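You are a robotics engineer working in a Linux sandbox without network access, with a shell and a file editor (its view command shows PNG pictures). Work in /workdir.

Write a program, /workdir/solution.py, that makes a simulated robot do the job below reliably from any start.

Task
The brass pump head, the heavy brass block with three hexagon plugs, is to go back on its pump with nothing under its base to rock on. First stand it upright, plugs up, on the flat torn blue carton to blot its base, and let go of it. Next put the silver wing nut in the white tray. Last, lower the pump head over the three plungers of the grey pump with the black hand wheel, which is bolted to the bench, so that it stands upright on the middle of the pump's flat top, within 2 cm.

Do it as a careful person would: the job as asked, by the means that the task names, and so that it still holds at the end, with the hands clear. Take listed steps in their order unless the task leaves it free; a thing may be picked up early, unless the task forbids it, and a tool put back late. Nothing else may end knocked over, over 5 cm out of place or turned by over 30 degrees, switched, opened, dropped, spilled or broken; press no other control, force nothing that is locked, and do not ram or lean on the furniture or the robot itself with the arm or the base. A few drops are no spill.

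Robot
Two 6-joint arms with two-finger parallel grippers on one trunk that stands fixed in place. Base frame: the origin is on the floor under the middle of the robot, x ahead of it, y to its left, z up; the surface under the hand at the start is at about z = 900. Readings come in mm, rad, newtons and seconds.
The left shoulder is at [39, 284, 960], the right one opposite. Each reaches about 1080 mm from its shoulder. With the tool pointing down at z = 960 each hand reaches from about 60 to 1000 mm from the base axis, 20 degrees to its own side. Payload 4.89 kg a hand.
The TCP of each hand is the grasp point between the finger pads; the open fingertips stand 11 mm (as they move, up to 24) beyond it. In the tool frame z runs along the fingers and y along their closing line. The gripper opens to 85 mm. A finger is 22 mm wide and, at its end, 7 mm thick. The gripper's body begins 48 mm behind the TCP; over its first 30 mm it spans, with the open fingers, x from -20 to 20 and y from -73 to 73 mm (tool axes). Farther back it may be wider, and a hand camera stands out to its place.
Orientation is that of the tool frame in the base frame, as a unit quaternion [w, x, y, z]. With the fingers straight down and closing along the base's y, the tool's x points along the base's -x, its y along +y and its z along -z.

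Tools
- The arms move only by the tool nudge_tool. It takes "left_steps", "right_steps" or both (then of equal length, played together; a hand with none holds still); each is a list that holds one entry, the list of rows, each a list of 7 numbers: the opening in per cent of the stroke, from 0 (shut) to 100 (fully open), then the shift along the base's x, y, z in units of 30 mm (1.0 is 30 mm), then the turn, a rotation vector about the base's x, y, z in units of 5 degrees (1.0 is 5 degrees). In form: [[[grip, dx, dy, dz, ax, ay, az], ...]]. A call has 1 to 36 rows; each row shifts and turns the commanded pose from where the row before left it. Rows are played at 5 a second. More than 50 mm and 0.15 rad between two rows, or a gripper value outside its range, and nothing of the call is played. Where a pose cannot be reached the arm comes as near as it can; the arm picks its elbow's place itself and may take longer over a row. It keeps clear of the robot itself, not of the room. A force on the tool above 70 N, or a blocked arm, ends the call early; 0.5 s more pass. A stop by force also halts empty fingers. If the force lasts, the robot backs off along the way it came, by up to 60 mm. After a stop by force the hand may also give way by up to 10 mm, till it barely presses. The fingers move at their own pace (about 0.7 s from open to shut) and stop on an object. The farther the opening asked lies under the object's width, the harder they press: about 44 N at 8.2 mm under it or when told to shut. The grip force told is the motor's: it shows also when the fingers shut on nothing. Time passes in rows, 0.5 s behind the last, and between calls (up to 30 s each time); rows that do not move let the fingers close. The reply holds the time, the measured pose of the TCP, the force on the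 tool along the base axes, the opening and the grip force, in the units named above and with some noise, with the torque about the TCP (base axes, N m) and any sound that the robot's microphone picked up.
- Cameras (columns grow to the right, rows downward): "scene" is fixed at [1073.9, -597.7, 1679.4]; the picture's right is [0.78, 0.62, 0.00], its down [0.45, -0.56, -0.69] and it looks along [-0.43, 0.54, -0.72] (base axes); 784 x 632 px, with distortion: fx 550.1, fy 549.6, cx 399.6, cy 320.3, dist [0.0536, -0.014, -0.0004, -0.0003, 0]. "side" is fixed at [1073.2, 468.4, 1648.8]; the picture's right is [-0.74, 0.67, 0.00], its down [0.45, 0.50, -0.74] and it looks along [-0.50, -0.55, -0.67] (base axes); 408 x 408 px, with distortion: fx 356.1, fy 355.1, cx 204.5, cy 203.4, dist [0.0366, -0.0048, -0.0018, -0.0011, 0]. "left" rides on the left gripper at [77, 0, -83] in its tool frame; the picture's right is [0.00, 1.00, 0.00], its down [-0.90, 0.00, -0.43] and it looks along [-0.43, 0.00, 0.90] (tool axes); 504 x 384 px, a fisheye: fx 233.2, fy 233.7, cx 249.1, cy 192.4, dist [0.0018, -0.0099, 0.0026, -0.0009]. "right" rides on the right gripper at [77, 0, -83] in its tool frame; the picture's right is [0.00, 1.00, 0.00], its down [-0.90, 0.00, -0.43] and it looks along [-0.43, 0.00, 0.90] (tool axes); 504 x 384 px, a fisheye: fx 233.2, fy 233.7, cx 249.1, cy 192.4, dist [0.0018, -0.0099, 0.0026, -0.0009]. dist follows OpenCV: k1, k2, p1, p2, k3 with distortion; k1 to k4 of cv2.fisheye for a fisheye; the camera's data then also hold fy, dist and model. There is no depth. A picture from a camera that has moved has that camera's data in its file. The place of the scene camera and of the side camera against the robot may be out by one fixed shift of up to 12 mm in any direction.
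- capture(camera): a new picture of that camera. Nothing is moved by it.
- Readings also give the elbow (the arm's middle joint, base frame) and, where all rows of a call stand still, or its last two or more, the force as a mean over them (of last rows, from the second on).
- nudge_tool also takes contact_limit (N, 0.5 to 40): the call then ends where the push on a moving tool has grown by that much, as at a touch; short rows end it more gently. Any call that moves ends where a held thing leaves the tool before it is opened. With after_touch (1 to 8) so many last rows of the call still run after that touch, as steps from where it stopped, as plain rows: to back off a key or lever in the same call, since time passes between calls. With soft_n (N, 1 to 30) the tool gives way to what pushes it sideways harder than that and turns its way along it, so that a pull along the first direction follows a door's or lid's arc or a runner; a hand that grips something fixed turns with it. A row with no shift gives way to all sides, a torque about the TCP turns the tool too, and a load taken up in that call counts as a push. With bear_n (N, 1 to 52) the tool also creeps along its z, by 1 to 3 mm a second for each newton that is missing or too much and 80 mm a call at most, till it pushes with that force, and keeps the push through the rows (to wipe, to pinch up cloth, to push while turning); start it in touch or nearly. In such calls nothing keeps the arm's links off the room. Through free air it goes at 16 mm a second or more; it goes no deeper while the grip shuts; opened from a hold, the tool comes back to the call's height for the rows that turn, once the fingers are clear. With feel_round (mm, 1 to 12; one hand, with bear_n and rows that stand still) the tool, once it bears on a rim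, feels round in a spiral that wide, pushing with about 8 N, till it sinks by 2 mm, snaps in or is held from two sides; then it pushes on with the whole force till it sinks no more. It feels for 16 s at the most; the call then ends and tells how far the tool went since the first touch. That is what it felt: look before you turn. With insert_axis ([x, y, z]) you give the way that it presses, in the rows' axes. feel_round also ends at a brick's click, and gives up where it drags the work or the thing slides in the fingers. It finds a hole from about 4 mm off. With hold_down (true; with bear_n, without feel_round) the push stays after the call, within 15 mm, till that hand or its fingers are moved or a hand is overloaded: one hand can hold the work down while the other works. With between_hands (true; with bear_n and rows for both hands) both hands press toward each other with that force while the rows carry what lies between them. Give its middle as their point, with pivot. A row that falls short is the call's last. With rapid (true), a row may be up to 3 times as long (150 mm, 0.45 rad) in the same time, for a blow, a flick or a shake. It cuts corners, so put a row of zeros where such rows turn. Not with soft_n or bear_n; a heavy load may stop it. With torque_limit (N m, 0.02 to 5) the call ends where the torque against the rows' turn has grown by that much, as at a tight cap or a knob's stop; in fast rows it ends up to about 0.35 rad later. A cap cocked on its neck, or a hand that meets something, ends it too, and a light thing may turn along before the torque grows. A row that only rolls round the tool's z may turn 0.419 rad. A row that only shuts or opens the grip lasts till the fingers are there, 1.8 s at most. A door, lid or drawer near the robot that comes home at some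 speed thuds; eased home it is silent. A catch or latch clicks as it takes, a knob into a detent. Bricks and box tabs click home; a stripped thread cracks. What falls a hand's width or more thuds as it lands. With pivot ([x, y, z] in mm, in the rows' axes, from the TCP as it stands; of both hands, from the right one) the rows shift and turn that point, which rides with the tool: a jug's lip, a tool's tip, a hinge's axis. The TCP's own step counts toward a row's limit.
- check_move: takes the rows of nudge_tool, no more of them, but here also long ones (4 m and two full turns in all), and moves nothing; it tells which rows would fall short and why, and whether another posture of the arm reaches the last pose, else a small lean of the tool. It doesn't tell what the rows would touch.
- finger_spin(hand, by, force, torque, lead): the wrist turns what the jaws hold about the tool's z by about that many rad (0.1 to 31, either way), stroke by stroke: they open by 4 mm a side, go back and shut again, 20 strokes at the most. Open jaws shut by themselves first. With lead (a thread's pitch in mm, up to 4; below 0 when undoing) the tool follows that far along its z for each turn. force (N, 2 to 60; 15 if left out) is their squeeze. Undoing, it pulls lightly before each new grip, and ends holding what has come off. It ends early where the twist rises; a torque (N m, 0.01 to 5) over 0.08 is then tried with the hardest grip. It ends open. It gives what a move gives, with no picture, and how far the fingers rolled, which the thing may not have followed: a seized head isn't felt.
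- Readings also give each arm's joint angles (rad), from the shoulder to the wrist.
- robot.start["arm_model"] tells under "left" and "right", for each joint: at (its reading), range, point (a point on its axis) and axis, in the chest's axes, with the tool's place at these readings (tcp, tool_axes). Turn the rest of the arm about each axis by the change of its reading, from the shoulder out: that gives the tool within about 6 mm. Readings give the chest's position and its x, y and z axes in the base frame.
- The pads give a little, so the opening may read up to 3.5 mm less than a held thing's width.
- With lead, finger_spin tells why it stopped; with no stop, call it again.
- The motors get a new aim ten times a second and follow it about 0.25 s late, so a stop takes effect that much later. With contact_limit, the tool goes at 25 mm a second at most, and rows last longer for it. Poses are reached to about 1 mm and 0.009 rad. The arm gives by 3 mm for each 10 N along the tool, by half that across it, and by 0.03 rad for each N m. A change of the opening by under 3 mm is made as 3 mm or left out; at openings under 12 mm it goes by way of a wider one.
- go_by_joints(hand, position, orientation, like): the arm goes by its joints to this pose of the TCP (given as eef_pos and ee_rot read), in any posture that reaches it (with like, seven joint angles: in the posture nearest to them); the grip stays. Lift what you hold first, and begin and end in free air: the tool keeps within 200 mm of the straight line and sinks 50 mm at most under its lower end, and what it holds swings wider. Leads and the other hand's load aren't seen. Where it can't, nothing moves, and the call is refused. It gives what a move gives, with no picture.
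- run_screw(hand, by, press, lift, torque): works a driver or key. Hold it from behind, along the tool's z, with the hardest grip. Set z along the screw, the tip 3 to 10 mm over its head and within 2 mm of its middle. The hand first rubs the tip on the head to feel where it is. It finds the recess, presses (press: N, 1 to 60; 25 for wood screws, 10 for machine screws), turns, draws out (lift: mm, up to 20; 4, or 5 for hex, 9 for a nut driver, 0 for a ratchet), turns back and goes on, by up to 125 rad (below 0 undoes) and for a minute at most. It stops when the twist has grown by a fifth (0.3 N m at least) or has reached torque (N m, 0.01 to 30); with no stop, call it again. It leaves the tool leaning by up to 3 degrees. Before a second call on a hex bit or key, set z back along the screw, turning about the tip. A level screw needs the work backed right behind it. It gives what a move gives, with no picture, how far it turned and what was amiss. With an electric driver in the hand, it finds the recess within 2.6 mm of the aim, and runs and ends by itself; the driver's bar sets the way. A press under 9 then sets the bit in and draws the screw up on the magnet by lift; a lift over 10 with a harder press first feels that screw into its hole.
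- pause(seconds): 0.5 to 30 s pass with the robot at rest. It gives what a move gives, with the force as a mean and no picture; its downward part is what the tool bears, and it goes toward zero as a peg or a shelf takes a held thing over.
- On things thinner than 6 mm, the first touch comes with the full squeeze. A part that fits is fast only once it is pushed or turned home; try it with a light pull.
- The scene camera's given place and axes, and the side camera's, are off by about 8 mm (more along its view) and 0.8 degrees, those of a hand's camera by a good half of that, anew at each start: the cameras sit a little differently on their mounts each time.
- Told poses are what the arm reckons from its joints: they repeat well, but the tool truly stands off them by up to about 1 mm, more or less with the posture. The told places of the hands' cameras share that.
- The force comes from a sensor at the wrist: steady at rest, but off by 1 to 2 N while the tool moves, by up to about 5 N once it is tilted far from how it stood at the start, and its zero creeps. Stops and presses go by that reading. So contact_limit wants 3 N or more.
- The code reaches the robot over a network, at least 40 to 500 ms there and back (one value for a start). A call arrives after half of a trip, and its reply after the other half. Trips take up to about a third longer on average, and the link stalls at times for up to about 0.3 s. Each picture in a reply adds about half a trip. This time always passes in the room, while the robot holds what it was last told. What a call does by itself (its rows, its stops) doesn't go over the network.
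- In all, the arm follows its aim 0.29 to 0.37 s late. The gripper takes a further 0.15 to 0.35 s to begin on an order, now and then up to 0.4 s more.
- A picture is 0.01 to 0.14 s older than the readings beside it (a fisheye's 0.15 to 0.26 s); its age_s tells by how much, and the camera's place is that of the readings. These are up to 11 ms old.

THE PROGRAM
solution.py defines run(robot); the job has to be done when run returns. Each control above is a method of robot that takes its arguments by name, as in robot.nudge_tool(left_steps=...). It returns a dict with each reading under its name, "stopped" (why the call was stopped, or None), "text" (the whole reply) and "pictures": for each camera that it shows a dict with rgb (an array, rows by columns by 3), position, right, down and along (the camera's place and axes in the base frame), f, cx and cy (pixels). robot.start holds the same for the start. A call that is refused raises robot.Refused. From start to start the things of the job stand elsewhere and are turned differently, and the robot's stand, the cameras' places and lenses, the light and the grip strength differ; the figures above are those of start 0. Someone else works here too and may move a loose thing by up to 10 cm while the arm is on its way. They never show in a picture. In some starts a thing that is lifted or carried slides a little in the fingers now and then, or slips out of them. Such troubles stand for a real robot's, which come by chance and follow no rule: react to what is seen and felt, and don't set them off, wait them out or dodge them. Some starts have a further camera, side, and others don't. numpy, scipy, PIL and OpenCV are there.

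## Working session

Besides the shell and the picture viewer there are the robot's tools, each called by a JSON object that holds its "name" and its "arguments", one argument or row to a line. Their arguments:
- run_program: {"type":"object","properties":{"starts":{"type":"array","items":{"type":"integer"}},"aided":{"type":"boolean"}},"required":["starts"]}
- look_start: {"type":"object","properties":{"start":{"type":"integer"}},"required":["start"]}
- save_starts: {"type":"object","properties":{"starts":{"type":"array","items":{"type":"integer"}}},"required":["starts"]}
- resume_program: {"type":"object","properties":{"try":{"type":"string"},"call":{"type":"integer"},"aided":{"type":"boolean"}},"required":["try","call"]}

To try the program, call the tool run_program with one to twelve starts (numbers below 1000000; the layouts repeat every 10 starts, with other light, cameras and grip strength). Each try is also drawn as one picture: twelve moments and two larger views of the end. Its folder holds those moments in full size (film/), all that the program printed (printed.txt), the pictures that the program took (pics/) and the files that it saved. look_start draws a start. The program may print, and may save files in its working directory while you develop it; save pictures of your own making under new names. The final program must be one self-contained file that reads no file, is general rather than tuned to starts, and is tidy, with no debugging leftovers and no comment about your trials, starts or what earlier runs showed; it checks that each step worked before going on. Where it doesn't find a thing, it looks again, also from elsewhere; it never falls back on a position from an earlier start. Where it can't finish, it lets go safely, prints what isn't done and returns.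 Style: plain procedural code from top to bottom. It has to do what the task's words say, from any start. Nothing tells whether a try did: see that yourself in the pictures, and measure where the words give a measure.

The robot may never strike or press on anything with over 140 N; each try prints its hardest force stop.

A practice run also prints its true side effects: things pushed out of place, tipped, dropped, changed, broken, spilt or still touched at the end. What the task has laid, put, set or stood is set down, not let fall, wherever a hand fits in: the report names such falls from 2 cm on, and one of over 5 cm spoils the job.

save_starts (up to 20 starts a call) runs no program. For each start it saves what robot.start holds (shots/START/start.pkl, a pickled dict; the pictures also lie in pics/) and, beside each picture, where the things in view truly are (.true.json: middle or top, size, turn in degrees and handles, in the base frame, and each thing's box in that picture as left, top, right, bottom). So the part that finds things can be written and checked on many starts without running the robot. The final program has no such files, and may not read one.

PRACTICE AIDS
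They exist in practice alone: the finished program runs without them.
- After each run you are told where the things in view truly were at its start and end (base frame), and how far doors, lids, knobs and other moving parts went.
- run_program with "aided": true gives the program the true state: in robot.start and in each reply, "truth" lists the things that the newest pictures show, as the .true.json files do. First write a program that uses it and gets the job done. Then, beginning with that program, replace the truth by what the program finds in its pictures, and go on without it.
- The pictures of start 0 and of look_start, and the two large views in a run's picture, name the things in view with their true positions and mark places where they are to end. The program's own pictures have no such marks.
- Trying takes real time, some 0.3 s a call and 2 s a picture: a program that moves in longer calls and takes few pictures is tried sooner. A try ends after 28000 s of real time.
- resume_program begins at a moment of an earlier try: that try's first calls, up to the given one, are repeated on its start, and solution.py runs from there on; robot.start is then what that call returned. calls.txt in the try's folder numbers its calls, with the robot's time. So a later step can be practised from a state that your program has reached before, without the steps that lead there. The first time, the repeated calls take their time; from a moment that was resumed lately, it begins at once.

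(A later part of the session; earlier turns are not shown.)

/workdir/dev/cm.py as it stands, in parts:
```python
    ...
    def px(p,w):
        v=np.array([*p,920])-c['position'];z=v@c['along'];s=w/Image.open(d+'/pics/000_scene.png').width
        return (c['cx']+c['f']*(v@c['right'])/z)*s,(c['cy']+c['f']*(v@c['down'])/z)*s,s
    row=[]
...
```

View /tmp/v.png

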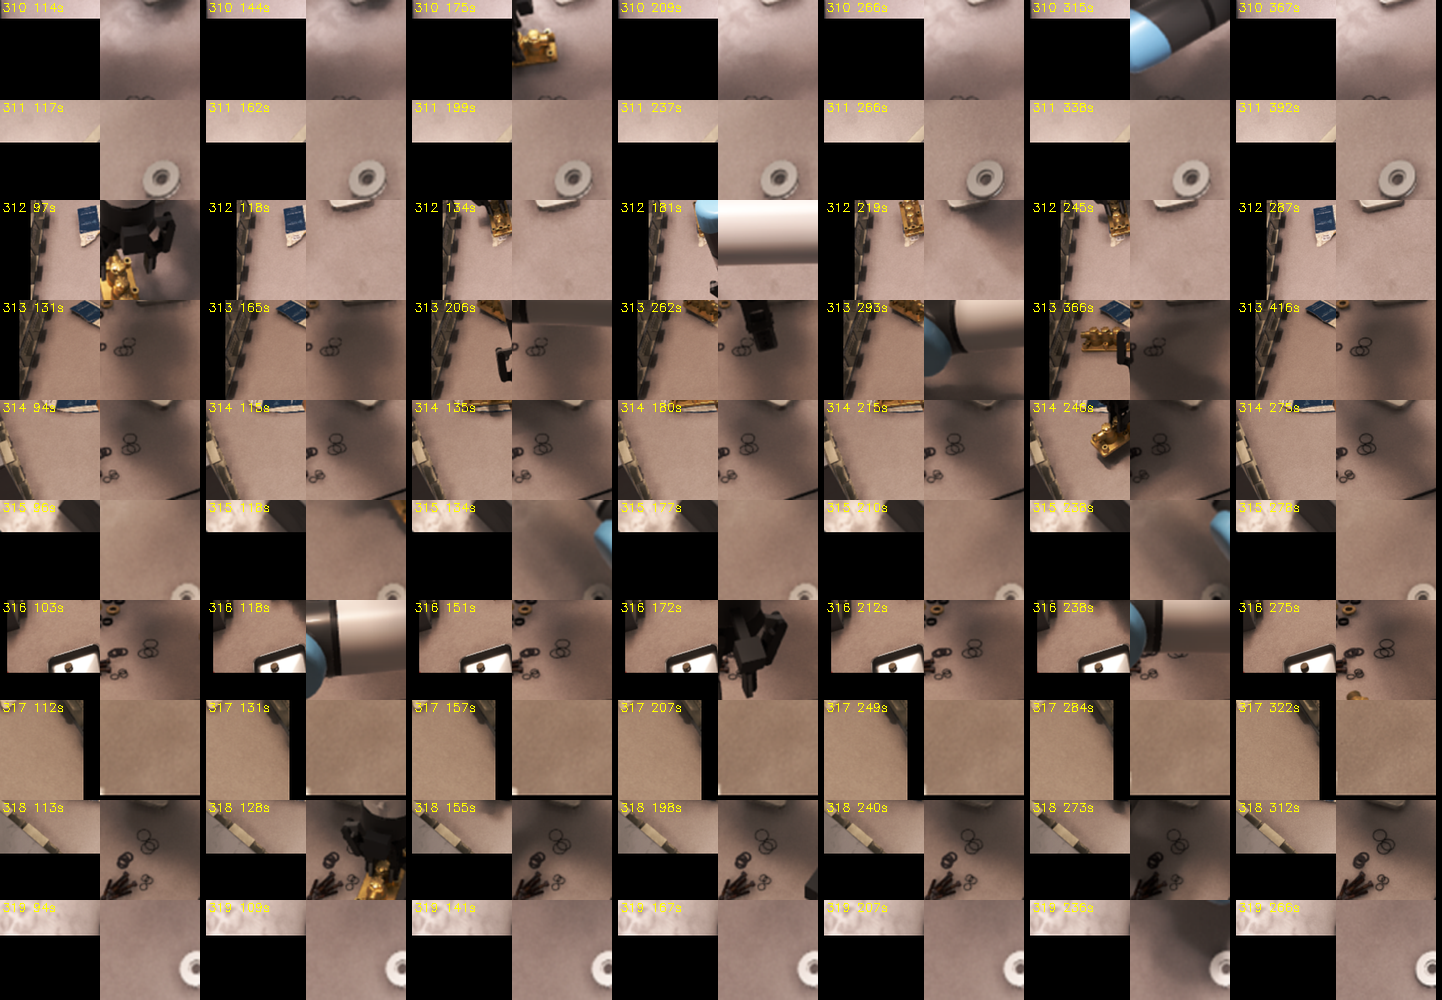

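```bash
cd /workdir && python - <<'E'
s=open('dev/cm.py').read()
s=s.replace("s=w/Image.open(d+'/pics/000_scene.png').width","W,H=Image.open(d+'/pics/000_scene.png').size;s=400/H")
s=s.replace("return (c['cx']+c['f']*(v@c['right'])/z)*s,","return (w-W*s)/2+(c['cx']+c['f']*(v@c['right'])/z)*s,")
open('dev/cm.py','w').write(s)
E
python dev/cm.py 031
```

```text
(no output)
```

View /tmp/v.png

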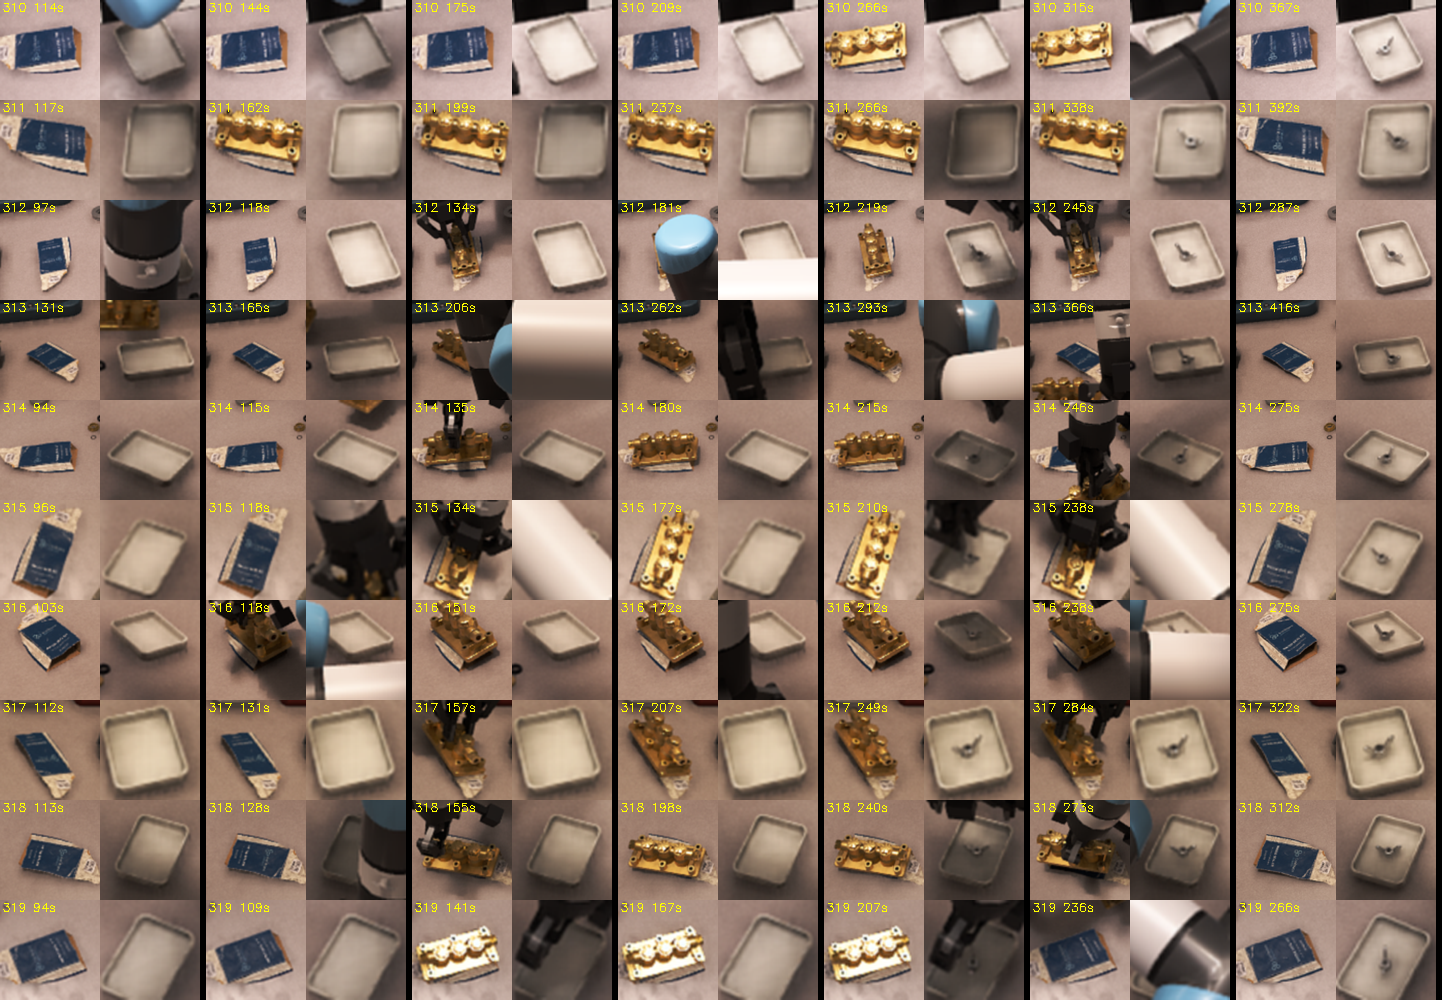

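```bash
cd /workdir && cp solution.py dev/final_v2.py && sed -n 125,2000p dev/p1_geo.py && cat dev/p2_find.py
```

```text
        + [post(x, y, *size) for x, y in PLUNGERS for size in ((8, 24, 15.8), (20, 48, 12.3), (48, 57, 10))])
HEAD_HOLES = [edges([ring(x, y, 24.5, 3.1)], 0.8) for x, y in BOLTS]
HEAD_PORTS = [edges([ring(36.4, 0, end * 65.2, 4.8)[::-end, ::-1]], 1.2) for end in (-1, 1)]
HEAD_BASE = np.array(list(itertools.product(np.linspace(-66, 66, 7), (-29, 0, 29), [0])))
DECK_HEIGHT = 82.0
DECK_HOLES = [edges([ring(x, y, 0, 3)], 1.0) for x, y in BOLTS]
DECK_RIM = edges([rounded_box(131.6, 59.2, 0, 5)], 4)
DECK_EDGES = np.concatenate([DECK_RIM, *DECK_HOLES])
PLATE = [np.r_[rounded_box(190, 129.5, -DECK_HEIGHT, 3), rounded_box(190, 129.5, 8 - DECK_HEIGHT, 3)]]
PUMP_BOXES = [(-68, 68, 32, 0), (-74, 74, 52, -12), (68, 125, 42, 10)] + [(x - 6, x + 6, 6, 28) for x, _ in PLUNGERS]
SEALS = [post(x, y, 0, 5, 10) for x, y in PLUNGERS]
NUT = [np.r_[ring(0, 0, 0, 7), ring(0, 0, 10, 5.7)]] + [
    np.concatenate([ring(side * x, z, y, radius)[:, [0, 2, 1]]
                    for x, z, radius in ((6, 6, 3.5), (15.3, 15.3, 3.7)) for y in (-1.5, 1.5)]) for side in (-1, 1)]
NUT_TOP = edges([ring(0, 0, 10, 3.2), ring(0, 0, 10, 5.7)], 1.5)
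NUT_FOOT = edges([ring(0, 0, 0, 3.2), ring(0, 0, 0, 7)], 1.5)
NUT_CORE = np.r_[ring(0, 0, 5, 4.8, 8), [(side * x, 0, x) for side in (-1, 1) for x in range(7, 16, 2)]]
NUT_RESTS = [(0, 10, 180), (90, 6.3, 360), (114, 5, 360), (180, 10, 180)]  # tilt, height of the hub's top, yaw range
NUT_GRASPS = {0: (0, 30, 8), 45: (45, 44, 10), 90: (20, 50, 14), 135: (45, 44, 10)}  # heading: cost, width, height
TRAY_RIM = edges([rounded_box(109, 79, 18, 10)], 4)
TRAY_MOUTH = edges([rounded_box(105, 75, 18, 9)], 4)
CARTON_RIM = edges([rounded_box(108, 60, 0, 2)], 4)
HAND_CAMERA = np.array(list(itertools.product((40, 100), (-25, 25), (-110, -72))))


def gripper_solids(width):
    """The fingers and the body, a little too large, in the tool's axes."""
    tip, gap = 24 - 13 * (width / 85) ** 3, width / 2
    sections = [(11.5, gap, gap + 9, tip), (11.5, gap, gap + 16, tip - 38),
                (20, gap + 1, gap + 24, tip - 44), (20, 9, gap / 2 + 55, -62)]
    solids = [np.array([(sx * x, sy * y, z) for x, *ys, z in pair for y in ys for sx in (-1, 1)])
              for pair in zip(sections, sections[1:]) for sy in (-1, 1)]
    return solids + [np.r_[rounded_box(76, 60, -76, 5), rounded_box(44, 60, -58, 5)]]


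# ---------------------------------------------------------------- readings and pictures

def call(control, **arguments):
    state['reading'] = getattr(state['robot'], control)(**arguments)
    return state['reading']


def where(hand):
    pose = shift(*state['reading'][hand + '_eef_pos'])
    pose[:3, :3] = Rotation.from_quat(np.roll(state['reading'][hand + '_ee_rot'], -1)).as_matrix()
    return pose


def opening(hand):
    return state['reading'][hand + '_width']


def camera_pose(view):
    return nudged(view['told'], state['mount'].get(view['name'], np.zeros(6)))


def eye_of(view, pose):
    """The camera's place in a thing's axes."""
    return apply(np.linalg.inv(pose), camera_pose(view)[:3, 3])


def project(view, points, camera=None):
    """Pixels at which points of the base frame show."""
    camera = camera_pose(view) if camera is None else camera
    x, y, z = np.moveaxis((points - camera[:3, 3]) @ camera[:3, :3], -1, 0)
    k = view['dist']
    if view['model'] == 'fisheye':
        radius = np.hypot(x, y) + 1e-9
        angle = np.arctan2(radius, z)
        scale = angle * np.polyval([*k[::-1], 1], angle ** 2) / radius
    else:
        z = np.maximum(z, 1)
        scale = np.polyval([k[1], k[0], 1], np.minimum((x * x + y * y) / z ** 2, 2)) / z
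    return np.stack([view['f'] * x * scale + view['cx'], view['fy'] * y * scale + view['cy']], -1)


def sample(image, pixels):
    pixels = pixels.astype(np.float32)
    return cv2.remap(image, pixels[..., 0], pixels[..., 1], cv2.INTER_LINEAR)


def grid(middle, half, step):
    """Points of a level square; the first index runs along x, the second along y."""
    offsets = np.arange(-half, half + step / 2, step)
    x, y = np.meshgrid(offsets, offsets, indexing='ij')
    return np.stack([x, y, 0 * x], -1) + middle


def capture(name):
    """A new picture with its camera, its log brightness, and its colours as told from the bench's."""
    picture = state['robot'].capture(camera=name)['pictures'][name]
    view = dict(picture, name=name, told=shift(*picture['position']))
    view['told'][:3, :3] = np.array([picture['right'], picture['down'], picture['along']]).T
    view['tones'] = cv2.GaussianBlur(picture['rgb'].astype(np.float32), (0, 0), 0.7)
    log = np.log(view['tones'] + 12)
    view['light'] = log.mean(2)
    rows, columns = np.indices(view['light'].shape)
    view['valid'] = np.float32((np.hypot(columns - view['cx'], rows - view['cy']) < 1.03 * view['f'])
                               | (view['model'] != 'fisheye'))
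    if name in SIDE:
        for solid in gripper_solids(opening(name)):
            corners = project(view, apply(where(name), solid))
            cv2.fillConvexPoly(view['valid'], cv2.convexHull(np.int32(corners)), 0)
    colour = log - view['light'][..., None]
    if name not in state['bench colour']:
        pixels = project(view, grid([600, 0, BENCH], 300, 10))
        seen = sample(view['valid'], pixels) > 0.99
        light = sample(view['light'], pixels)[seen]
        plain = (light > np.percentile(light, 30)) & (light < np.percentile(light, 80))
        state['bench colour'][name] = np.median(sample(colour, pixels)[seen][plain], axis=0)
    colour -= state['bench colour'][name]
    glare = np.minimum((view['tones'][..., 1] - 225) / 40, 0.5)
    view['brass'] = np.clip(np.maximum((colour @ np.float32([-0.2, 1.2, -1]) - 0.1) / 0.3, glare), 0, 1)
    view['blue'] = np.clip((colour @ np.float32([-1, 0, 1]) - 0.2) / 0.4, 0, 1)
    return view


# ---------------------------------------------------------------- fitting shapes to pictures

def outline(view, solids, pose, spacing=2.5):
    """Edge points, in the thing's axes, of the silhouette of convex solids."""
    eye = eye_of(view, pose)
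    axes = np.linalg.svd([unit(solids[0].mean(0) - eye)])[2]
    axes[0] *= np.sign(axes[0] @ -eye)
    axes[2] = np.cross(axes[0], axes[1])

    def flat(points):
        seen = (points - eye) @ axes.T
        return seen[:, 1:] / np.maximum(seen[:, :1], 5)

    spread = flat(np.concatenate(solids))
    low, scale = spread.min(0), 280 / np.ptp(spread, axis=0).max()
    mask, loops = np.zeros((300, 300), np.uint8), []
    for solid in solids:
        corners = np.float32((flat(solid) - low) * scale + 10)
        hull = cv2.convexHull(corners, returnPoints=False).ravel()
        cv2.fillConvexPoly(mask, np.int32(corners[hull] * 16), 1, shift=4)
        loops.append(solid[hull])
    rim = edges(loops, spacing)
    at = flat(rim[:, :3])
    outward = unit(flat(rim[:, :3] + rim[:, 3:]) - at) @ [[0, -1], [1, 0]]
    beside = np.int32((at - low) * scale + 10.5 + 2.5 * outward)
    return rim[mask[beside[:, 1], beside[:, 0]] == 0]


def edge_pixels(view, rim, pose):
    """Where edge points show, and their normals in the picture (outward on a silhouette)."""
    pixels, ahead = project(view, apply(pose, [rim[:, :3], rim[:, :3] + 0.5 * rim[:, 3:]]))
    return pixels, unit(ahead - pixels) @ [[0, -1], [1, 0]]


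def snap(view, rim, pose, reach, kind):
    """Move edge points along their normals to the best edge of a kind: 'brass', 'hole' or 'plain'."""
    pixels, normals = edge_pixels(view, rim, pose)
    steps = np.arange(-reach - 2.5, reach + 2.6, 0.5)
    lines = pixels[:, None] + normals[:, None] * steps[:, None]
    tones = sample(view['tones'], lines)
    rise = (tones[:, 6:-4] - tones[:, 4:-6]) / (tones.mean((1, 2), keepdims=True) + 15)
    strength = np.maximum(-rise.mean(2), 0) if kind == 'hole' else np.abs(rise).mean(2)
    merit = strength * (1 - 0.4 * (steps[5:-5] / reach) ** 2)
    if kind == 'brass':
        brass = sample(view['brass'], lines)
        merit = np.sqrt(merit) * np.clip(brass[:, 1:-9] - brass[:, 10:] + 0.1, 0.01, 1)
    padded = np.pad(strength, ((0, 0), (1, 1)), constant_values=9)
    merit[(strength < padded[:, :-2]) | (strength < padded[:, 2:]) | (strength < 0.025)] = 0
    best, rows = merit.argmax(1), np.arange(len(rim))
    before, peak, after = (padded[rows, best + k] for k in range(3))
    offset = steps[best + 5] + 0.25 * (after - before) / (2 * peak - before - after + 1e-6)
    good = (merit[rows, best] > 0.025) & (sample(view['valid'], lines)[rows, best + 5] > 0.99)
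    return np.c_[rim[:, :3], pixels + normals * offset[:, None], normals][good]


def misfit(view, marks, pose, camera=None):
    """Pixels by which snapped edge points miss their places."""
    return ((project(view, apply(pose, marks[:, :3]), camera) - marks[:, 3:5]) * marks[:, 5:]).sum(1)


def fit(views, features, pose, slack, reaches):
    """Draw a pose onto the edges in the views; slack is how far each of its six values may stray.

    Gives the share of the edge points that then lie on an edge, and the pose.
    """
    change, slack = np.zeros(6), np.array(slack, float)
    for reach in reaches:
        now = nudged(pose, change)
        marks = [(view, snap(view, rim, now, reach, kind))
                 for view in views for rim, kind in features(view, now) if kind != 'hole' or reach < 7]

        def errors(values):
            missed = np.concatenate([misfit(view, found, nudged(pose, values)) for view, found in marks])
            return np.r_[softened(missed, reach / 4), values / slack]

        change = least_squares(errors, change, x_scale=slack, max_nfev=12).x
    now = nudged(pose, change)
    return support(views, features, now), now


def softened(errors, scale):
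    return np.sign(errors) * np.sqrt(np.log1p((errors / scale) ** 2))


def support(views, features, pose):
    hits = seen = 0
    for view in views:
        for rim, kind in features(view, pose):
            hits += np.sum(np.abs(misfit(view, snap(view, rim, pose, 2, kind), pose)) < 1.2)
            seen += np.sum(sample(view['valid'], edge_pixels(view, rim, pose)[0][None]) > 0.99) + 0.1 * len(rim)
    return hits / seen


def edge_field(view, layer, points):
    """Thin edges, as doubled angles, of a picture laid flat on a level grid."""
    pixels = project(view, points)
    flat = sample(view[layer], pixels)
    across, down = cv2.Sobel(flat, cv2.CV_32F, 1, 0), cv2.Sobel(flat, cv2.CV_32F, 0, 1)
    thin = cv2.Canny(np.int16(500 * across), np.int16(500 * down), 50, 50, L2gradient=True) > 0
    slope = (down + 1j * across) * thin * (sample(view['valid'], pixels) > 0.99)
    return ndimage.gaussian_filter(-2.5 * slope ** 2 / (np.abs(slope) ** 2 + 0.06), 0.9)


def match(views, layer, features, poses, middle, half, step, count=3):
    """The best places, as (score, pose), for a shape slid over a level square in the given poses."""
    def shape(view, pose):
        return np.concatenate([rim for rim, _ in features(view, shift(*middle) @ pose)])

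    places = grid(middle, half, step)
    size, margin = len(places), int(np.abs(shape(views[0], poses[0])[:, :3]).max() * 1.5 / step) + 6
    points = grid(middle, half + margin * step, step)
    fields, scores = {}, np.zeros((len(poses), size, size), np.float32)
    for (score, pose), (number, view) in itertools.product(zip(scores, poses), enumerate(views)):
        rim = shape(view, pose)
        at, along = apply(pose, rim[:, :3]), rim[:, 3:] @ pose[:3, :3].T
        sight = at + middle - camera_pose(view)[:3, 3]
        heights = np.round(at[:, 2] / (3 * step)) * 3 * step
        at -= sight * ((at[:, 2] - heights) / sight[:, 2])[:, None]
        along = unit(along - sight * (along[:, 2] / sight[:, 2])[:, None])
        weights = np.complex64((along[:, 0] - 1j * along[:, 1]) ** 2 / len(rim) / len(views))
        cells = np.int32(np.round(at[:, :2] / step)).clip(-margin, margin) + margin
        for (i, j), height, weight in zip(cells, heights, weights):
            if (number, height) not in fields:
                fields[number, height] = edge_field(view, layer, points + height * UP)
            score += (fields[number, height][i:i + size, j:j + size] * weight).real
    best = scores.max(0)
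    peaks = sorted(map(tuple, np.argwhere(best == ndimage.maximum_filter(best, 11))), key=lambda cell: -best[cell])
    return [(best[i, j], shift(*places[i, j]) @ poses[scores[:, i, j].argmax()]) for i, j in peaks[:count]]


# ---------------------------------------------------------------- spotting the things
# A spotter gives (score, pose) for what it sees within a level square about a place.

def best_of(found):
    return max(found, key=lambda item: item[0], default=(0, None))


def yaws(step, span=180):
    return [turn('z', yaw) for yaw in range(0, span, step)]


def fixed(rim, kind='plain'):
    return lambda view, pose: [(rim, kind)]


def pump_features(view, pose):
    return [(DECK_EDGES, 'plain'), (outline(view, SEALS, pose), 'plain'), (outline(view, PLATE, pose, 8), 'plain')]


def nut_features(view, pose):
    above = unit(eye_of(view, pose))[2]
    ends = [(rim, 'plain') for rim, facing in ((NUT_TOP, above), (NUT_FOOT, -above)) if facing > 0.3]
    return [(outline(view, NUT, pose, 1.5), 'plain')] + ends


def head_features(view, pose):
    eye = eye_of(view, pose)
    holes = [hole for hole in HEAD_HOLES if not behind_towers(hole[:, :3].mean(0), eye)]
    ports = [port for port in HEAD_PORTS if unit(eye - port[0, :3])[0] * np.sign(port[0, 0]) > 0.25]
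    return [(outline(view, HEAD, pose), 'brass')] + [(hole, 'hole') for hole in holes + ports]


def behind_towers(point, eye):
    x, y, z = (point + np.arange(2, 60, 2)[:, None] * unit(eye - point)).T
    return eye[2] < 40 or np.any((np.abs(y) < 14) & (np.abs(x) < np.where(z < 47, 68, 44)) & (z < 58))


def face(view, layer, pose, length, width, count=20):
    """A layer of the picture on a rectangle about a pose."""
    return sample(view[layer], project(view, apply(pose, grid(0, 0.5, 1 / count) * [length, width, 1])))


def fine_detail(flat, size):
    return cv2.GaussianBlur(flat, (0, 0), size) - cv2.GaussianBlur(flat, (0, 0), 3 * size)


def spot_pump(view, place, half):
    shape = fixed(np.r_[DECK_RIM, edges([PLATE[0][20:]], 8)])
    return match([view], 'light', shape, yaws(6), [*place[:2], BENCH + DECK_HEIGHT], half, 3)


def fringe(view, layer, pose, length, width):
    """A layer of the picture along the border of a rectangle about a pose."""
    return face(view, layer, pose, length, width)[np.pad(np.zeros((19, 19), bool), 1, constant_values=True)]


def spot_carton(view, place, half):
    """A blue rectangle of the carton's size with no more blue around it."""
    found = []
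    for score, pose in match([view], 'blue', fixed(CARTON_RIM), yaws(4), [*place[:2], BENCH + 11], half, 2.5):
        seen = face(view, 'valid', pose, 100, 54) * (1 - face(view, 'brass', pose, 100, 54)) > 0.5
        blue = np.sum(face(view, 'blue', pose, 100, 54)[seen] > 0.3) / max(seen.sum(), 0.6 * seen.size)
        beyond = np.mean(fringe(view, 'blue', pose, 162, 114) > 0.3)
        found.append((blue * np.sqrt(np.clip(score, 0, 1)) * (1 - 2.5 * beyond), pose))
    return found


def spot_tray(view, place, half):
    """From afar a tray shows its outer rim, from close by its mouth; it has bench all around it."""
    found = []
    for rim, kind in ((TRAY_RIM, 'plain'), (TRAY_MOUTH, 'hole')):
        for _, pose in match([view], 'light', fixed(rim), yaws(4), [*place[:2], BENCH], half, 2.5, count=4):
            score, pose = fit([view], fixed(rim, kind), pose, [5, 5, 1, 0.1, 0.1, 5], (4, 2))
            light, seen = (fringe(view, layer, raised(pose, 18), 135, 105) for layer in ('light', 'valid'))
            black = (light < np.percentile(light, 70) - 1.3) & (seen > 0.99)
            found.append((score - np.mean(black) - 0.3 * np.mean(seen < 0.99), pose))
    return found


def contents(view, tray, size):
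    """How strongly details of about this size show on a tray's floor."""
    light, seen = (face(view, layer, raised(tray, 7), 84, 54, 80) for layer in ('light', 'valid'))
    seen = ndimage.minimum_filter(seen, 9) > 0.99
    return np.sqrt(cv2.GaussianBlur(fine_detail(light, size) ** 2 * seen, (0, 0), 5).max())


def spot_empty_tray(view, place, half):
    return [(score - 5 * max(contents(view, pose, 1.5) - 0.055, 0), pose)
            for score, pose in spot_tray(view, place, half)]


def head_guesses(view, place, half):
    """Rough poses of the head from patches of brass and, since glare bleaches brass, from edges."""
    for level, least in itertools.product((BENCH + 5, BENCH + DECK_HEIGHT + 5), (0.35, 0.6)):
        points = grid([*place[:2], level + 15], half + 70, 2)
        brass = sample(view['brass'] * view['valid'], project(view, points))
        labels, count = ndimage.label(cv2.GaussianBlur(brass, (0, 0), 3) > least)
        for patch in (points[labels == label] for label in range(1, count + 1)):
            centre, size, angle = cv2.minAreaRect(np.float32(patch[:, :2]))
            pose = placed([*centre, level], angle + 90 * (size[0] < size[1]))
            if 1000 < len(patch) < 5000 and (level < BENCH + 50 or apart(pose, state['pump']) < 70):
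                yield fit([view], head_features, pose, [20, 20, 8, 3, 3, 10], (14, 8))[1]
    for _, pose in match([view], 'light', head_features, yaws(6), [*place[:2], BENCH + 2], half, 2.5, count=2):
        if face(view, 'brass', raised(pose, 24), 120, 40).mean() > 0.2:
            yield pose


def spot_head(view, place, half):
    return [fit([view], head_features, pose, [5] * 6, (8, 6, 4, 2)) for pose in head_guesses(view, place, half)]


def by_fifth_hole(views, pose, hole):
    """The pose, turned end for end if the fifth bolt hole shows better that way."""
    return max((pose, pose @ turn('z', 180)), key=lambda way: support(views, fixed(hole, 'hole'), way))


def track_head(view, guess):
    """The head near a guess that may be out by a slide in the fingers."""
    found = []
    for z, (x, pitch) in itertools.product((0, -12), ((0, 0), (7, 0), (-7, 0), (0, 8), (0, -8))):
        start = nudged(guess, [x, 0, z, 0, pitch, 0])
        found.append(fit([view], head_features, start, [6, 4, 8, 4, 5, 5], (16, 10, 6, 4, 3, 2)))
        if found[-1][0] > 0.7:
            break
    return best_of(found)


def blackness(view, pose):
    """The share of the nut's outline that runs along something black, as rubber and bolts are."""
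    pixels, normals = edge_pixels(view, outline(view, NUT, pose, 1.5), pose)
    lines = pixels[:, None] + normals[:, None] * np.arange(-2, 3)[:, None]
    around = np.log(cv2.medianBlur(np.uint8(view['tones'].mean(2)), 31) + np.float32(12))
    return np.mean(sample(around - view['light'], lines).max(1) > 0.5)


def novelty(pose):
    """How much the hand cameras' surveys have changed where the nut would lie."""
    changes = [0.15]
    for old, new in zip(state['first survey'][:2], state['survey']):
        pixels, change = project(new, apply(pose, NUT_CORE))[None], new['light'] - old['light']
        change -= cv2.GaussianBlur(change, (0, 0), 12)
        changes.extend(np.abs(sample(change, pixels))[sample(new['valid'], pixels) > 0.99])
    return min(np.mean(changes), 0.25)


def spot_nut(views, place, half):
    """The nut in any way that it can rest; where its shape would fit anywhere, a fit counts for less."""
    found = []
    for tilt, height, span in NUT_RESTS:
        poses = [yaw @ shift(0, 0, height) @ turn('x', tilt) @ shift(0, 0, -10) for yaw in yaws(15, span)]
        for likeness, pose in match(views, 'light', nut_features, poses, place, half, 1, count=4):
            score, pose = fit(views, nut_features, pose, [2, 2, 1.5, 4, 4, 4], (3, 2))
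            chance = np.mean([support(views, nut_features, shift(*aside) @ pose) for aside in ring(0, 0, 0, 14, 4)])
            if place[2] < BENCH + DECK_HEIGHT:
                score += 1.4 * novelty(pose) - 0.55 * np.mean([blackness(view, pose) for view in views]) - 0.2
            found.append((score + 0.6 * likeness - 3 * chance ** 3, pose))
    return found


def sight_pump(view, rough):
    """The pump in a close view, even if that camera is well off its told place."""
    poses = [placed(height * UP, yaw_of(rough) + yaw) for height in range(-16, 17, 8) for yaw in (-4, 0, 4)]
    _, pose = match([view], 'light', pump_features, poses, rough[:3, 3], 36, 1.5)[0]
    return fit([view], pump_features, pose, [5, 5, 6, 1, 1, 2], (5, 3, 2))


def calibrate(sightings):
    """Fit the hand cameras' mounts and the pump's pose to (view, pose) sightings of it."""
    rough = placed([*sightings[0][1][:2, 3], BENCH + DECK_HEIGHT], yaw_of(sightings[0][1]))
    marks = [np.concatenate([snap(view, rim, pose, 2, kind) for rim, kind in pump_features(view, pose)])
             for view, pose in sightings]
    slack = np.r_[[3, 3, 6, 0.35, 0.35, 0.35] * 2, 20, 20, 1, 5, [0.7] * 3 * len(sightings)]

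    def errors(values):
        mounts = dict(zip(SIDE, values[:12].reshape(2, 6)))
        missed = [misfit(view, found, nudged(rough, [*values[12:15] + stray, 0, 0, values[15]]),
                         nudged(view['told'], mounts[view['name']]))
                  for (view, _), found, stray in zip(sightings, marks, values[16:].reshape(-1, 3))]
        return np.r_[0.5 * softened(np.concatenate(missed), 0.7), values / slack]

    values = least_squares(errors, 0 * slack, x_scale=slack).x
    state['mount'] = dict(zip(SIDE, values[:12].reshape(2, 6)))
    pump = nudged(rough, [*values[12:15], 0, 0, values[15]])
    return by_fifth_hole([view for view, _ in sightings], pump, DECK_HOLES[4])
```

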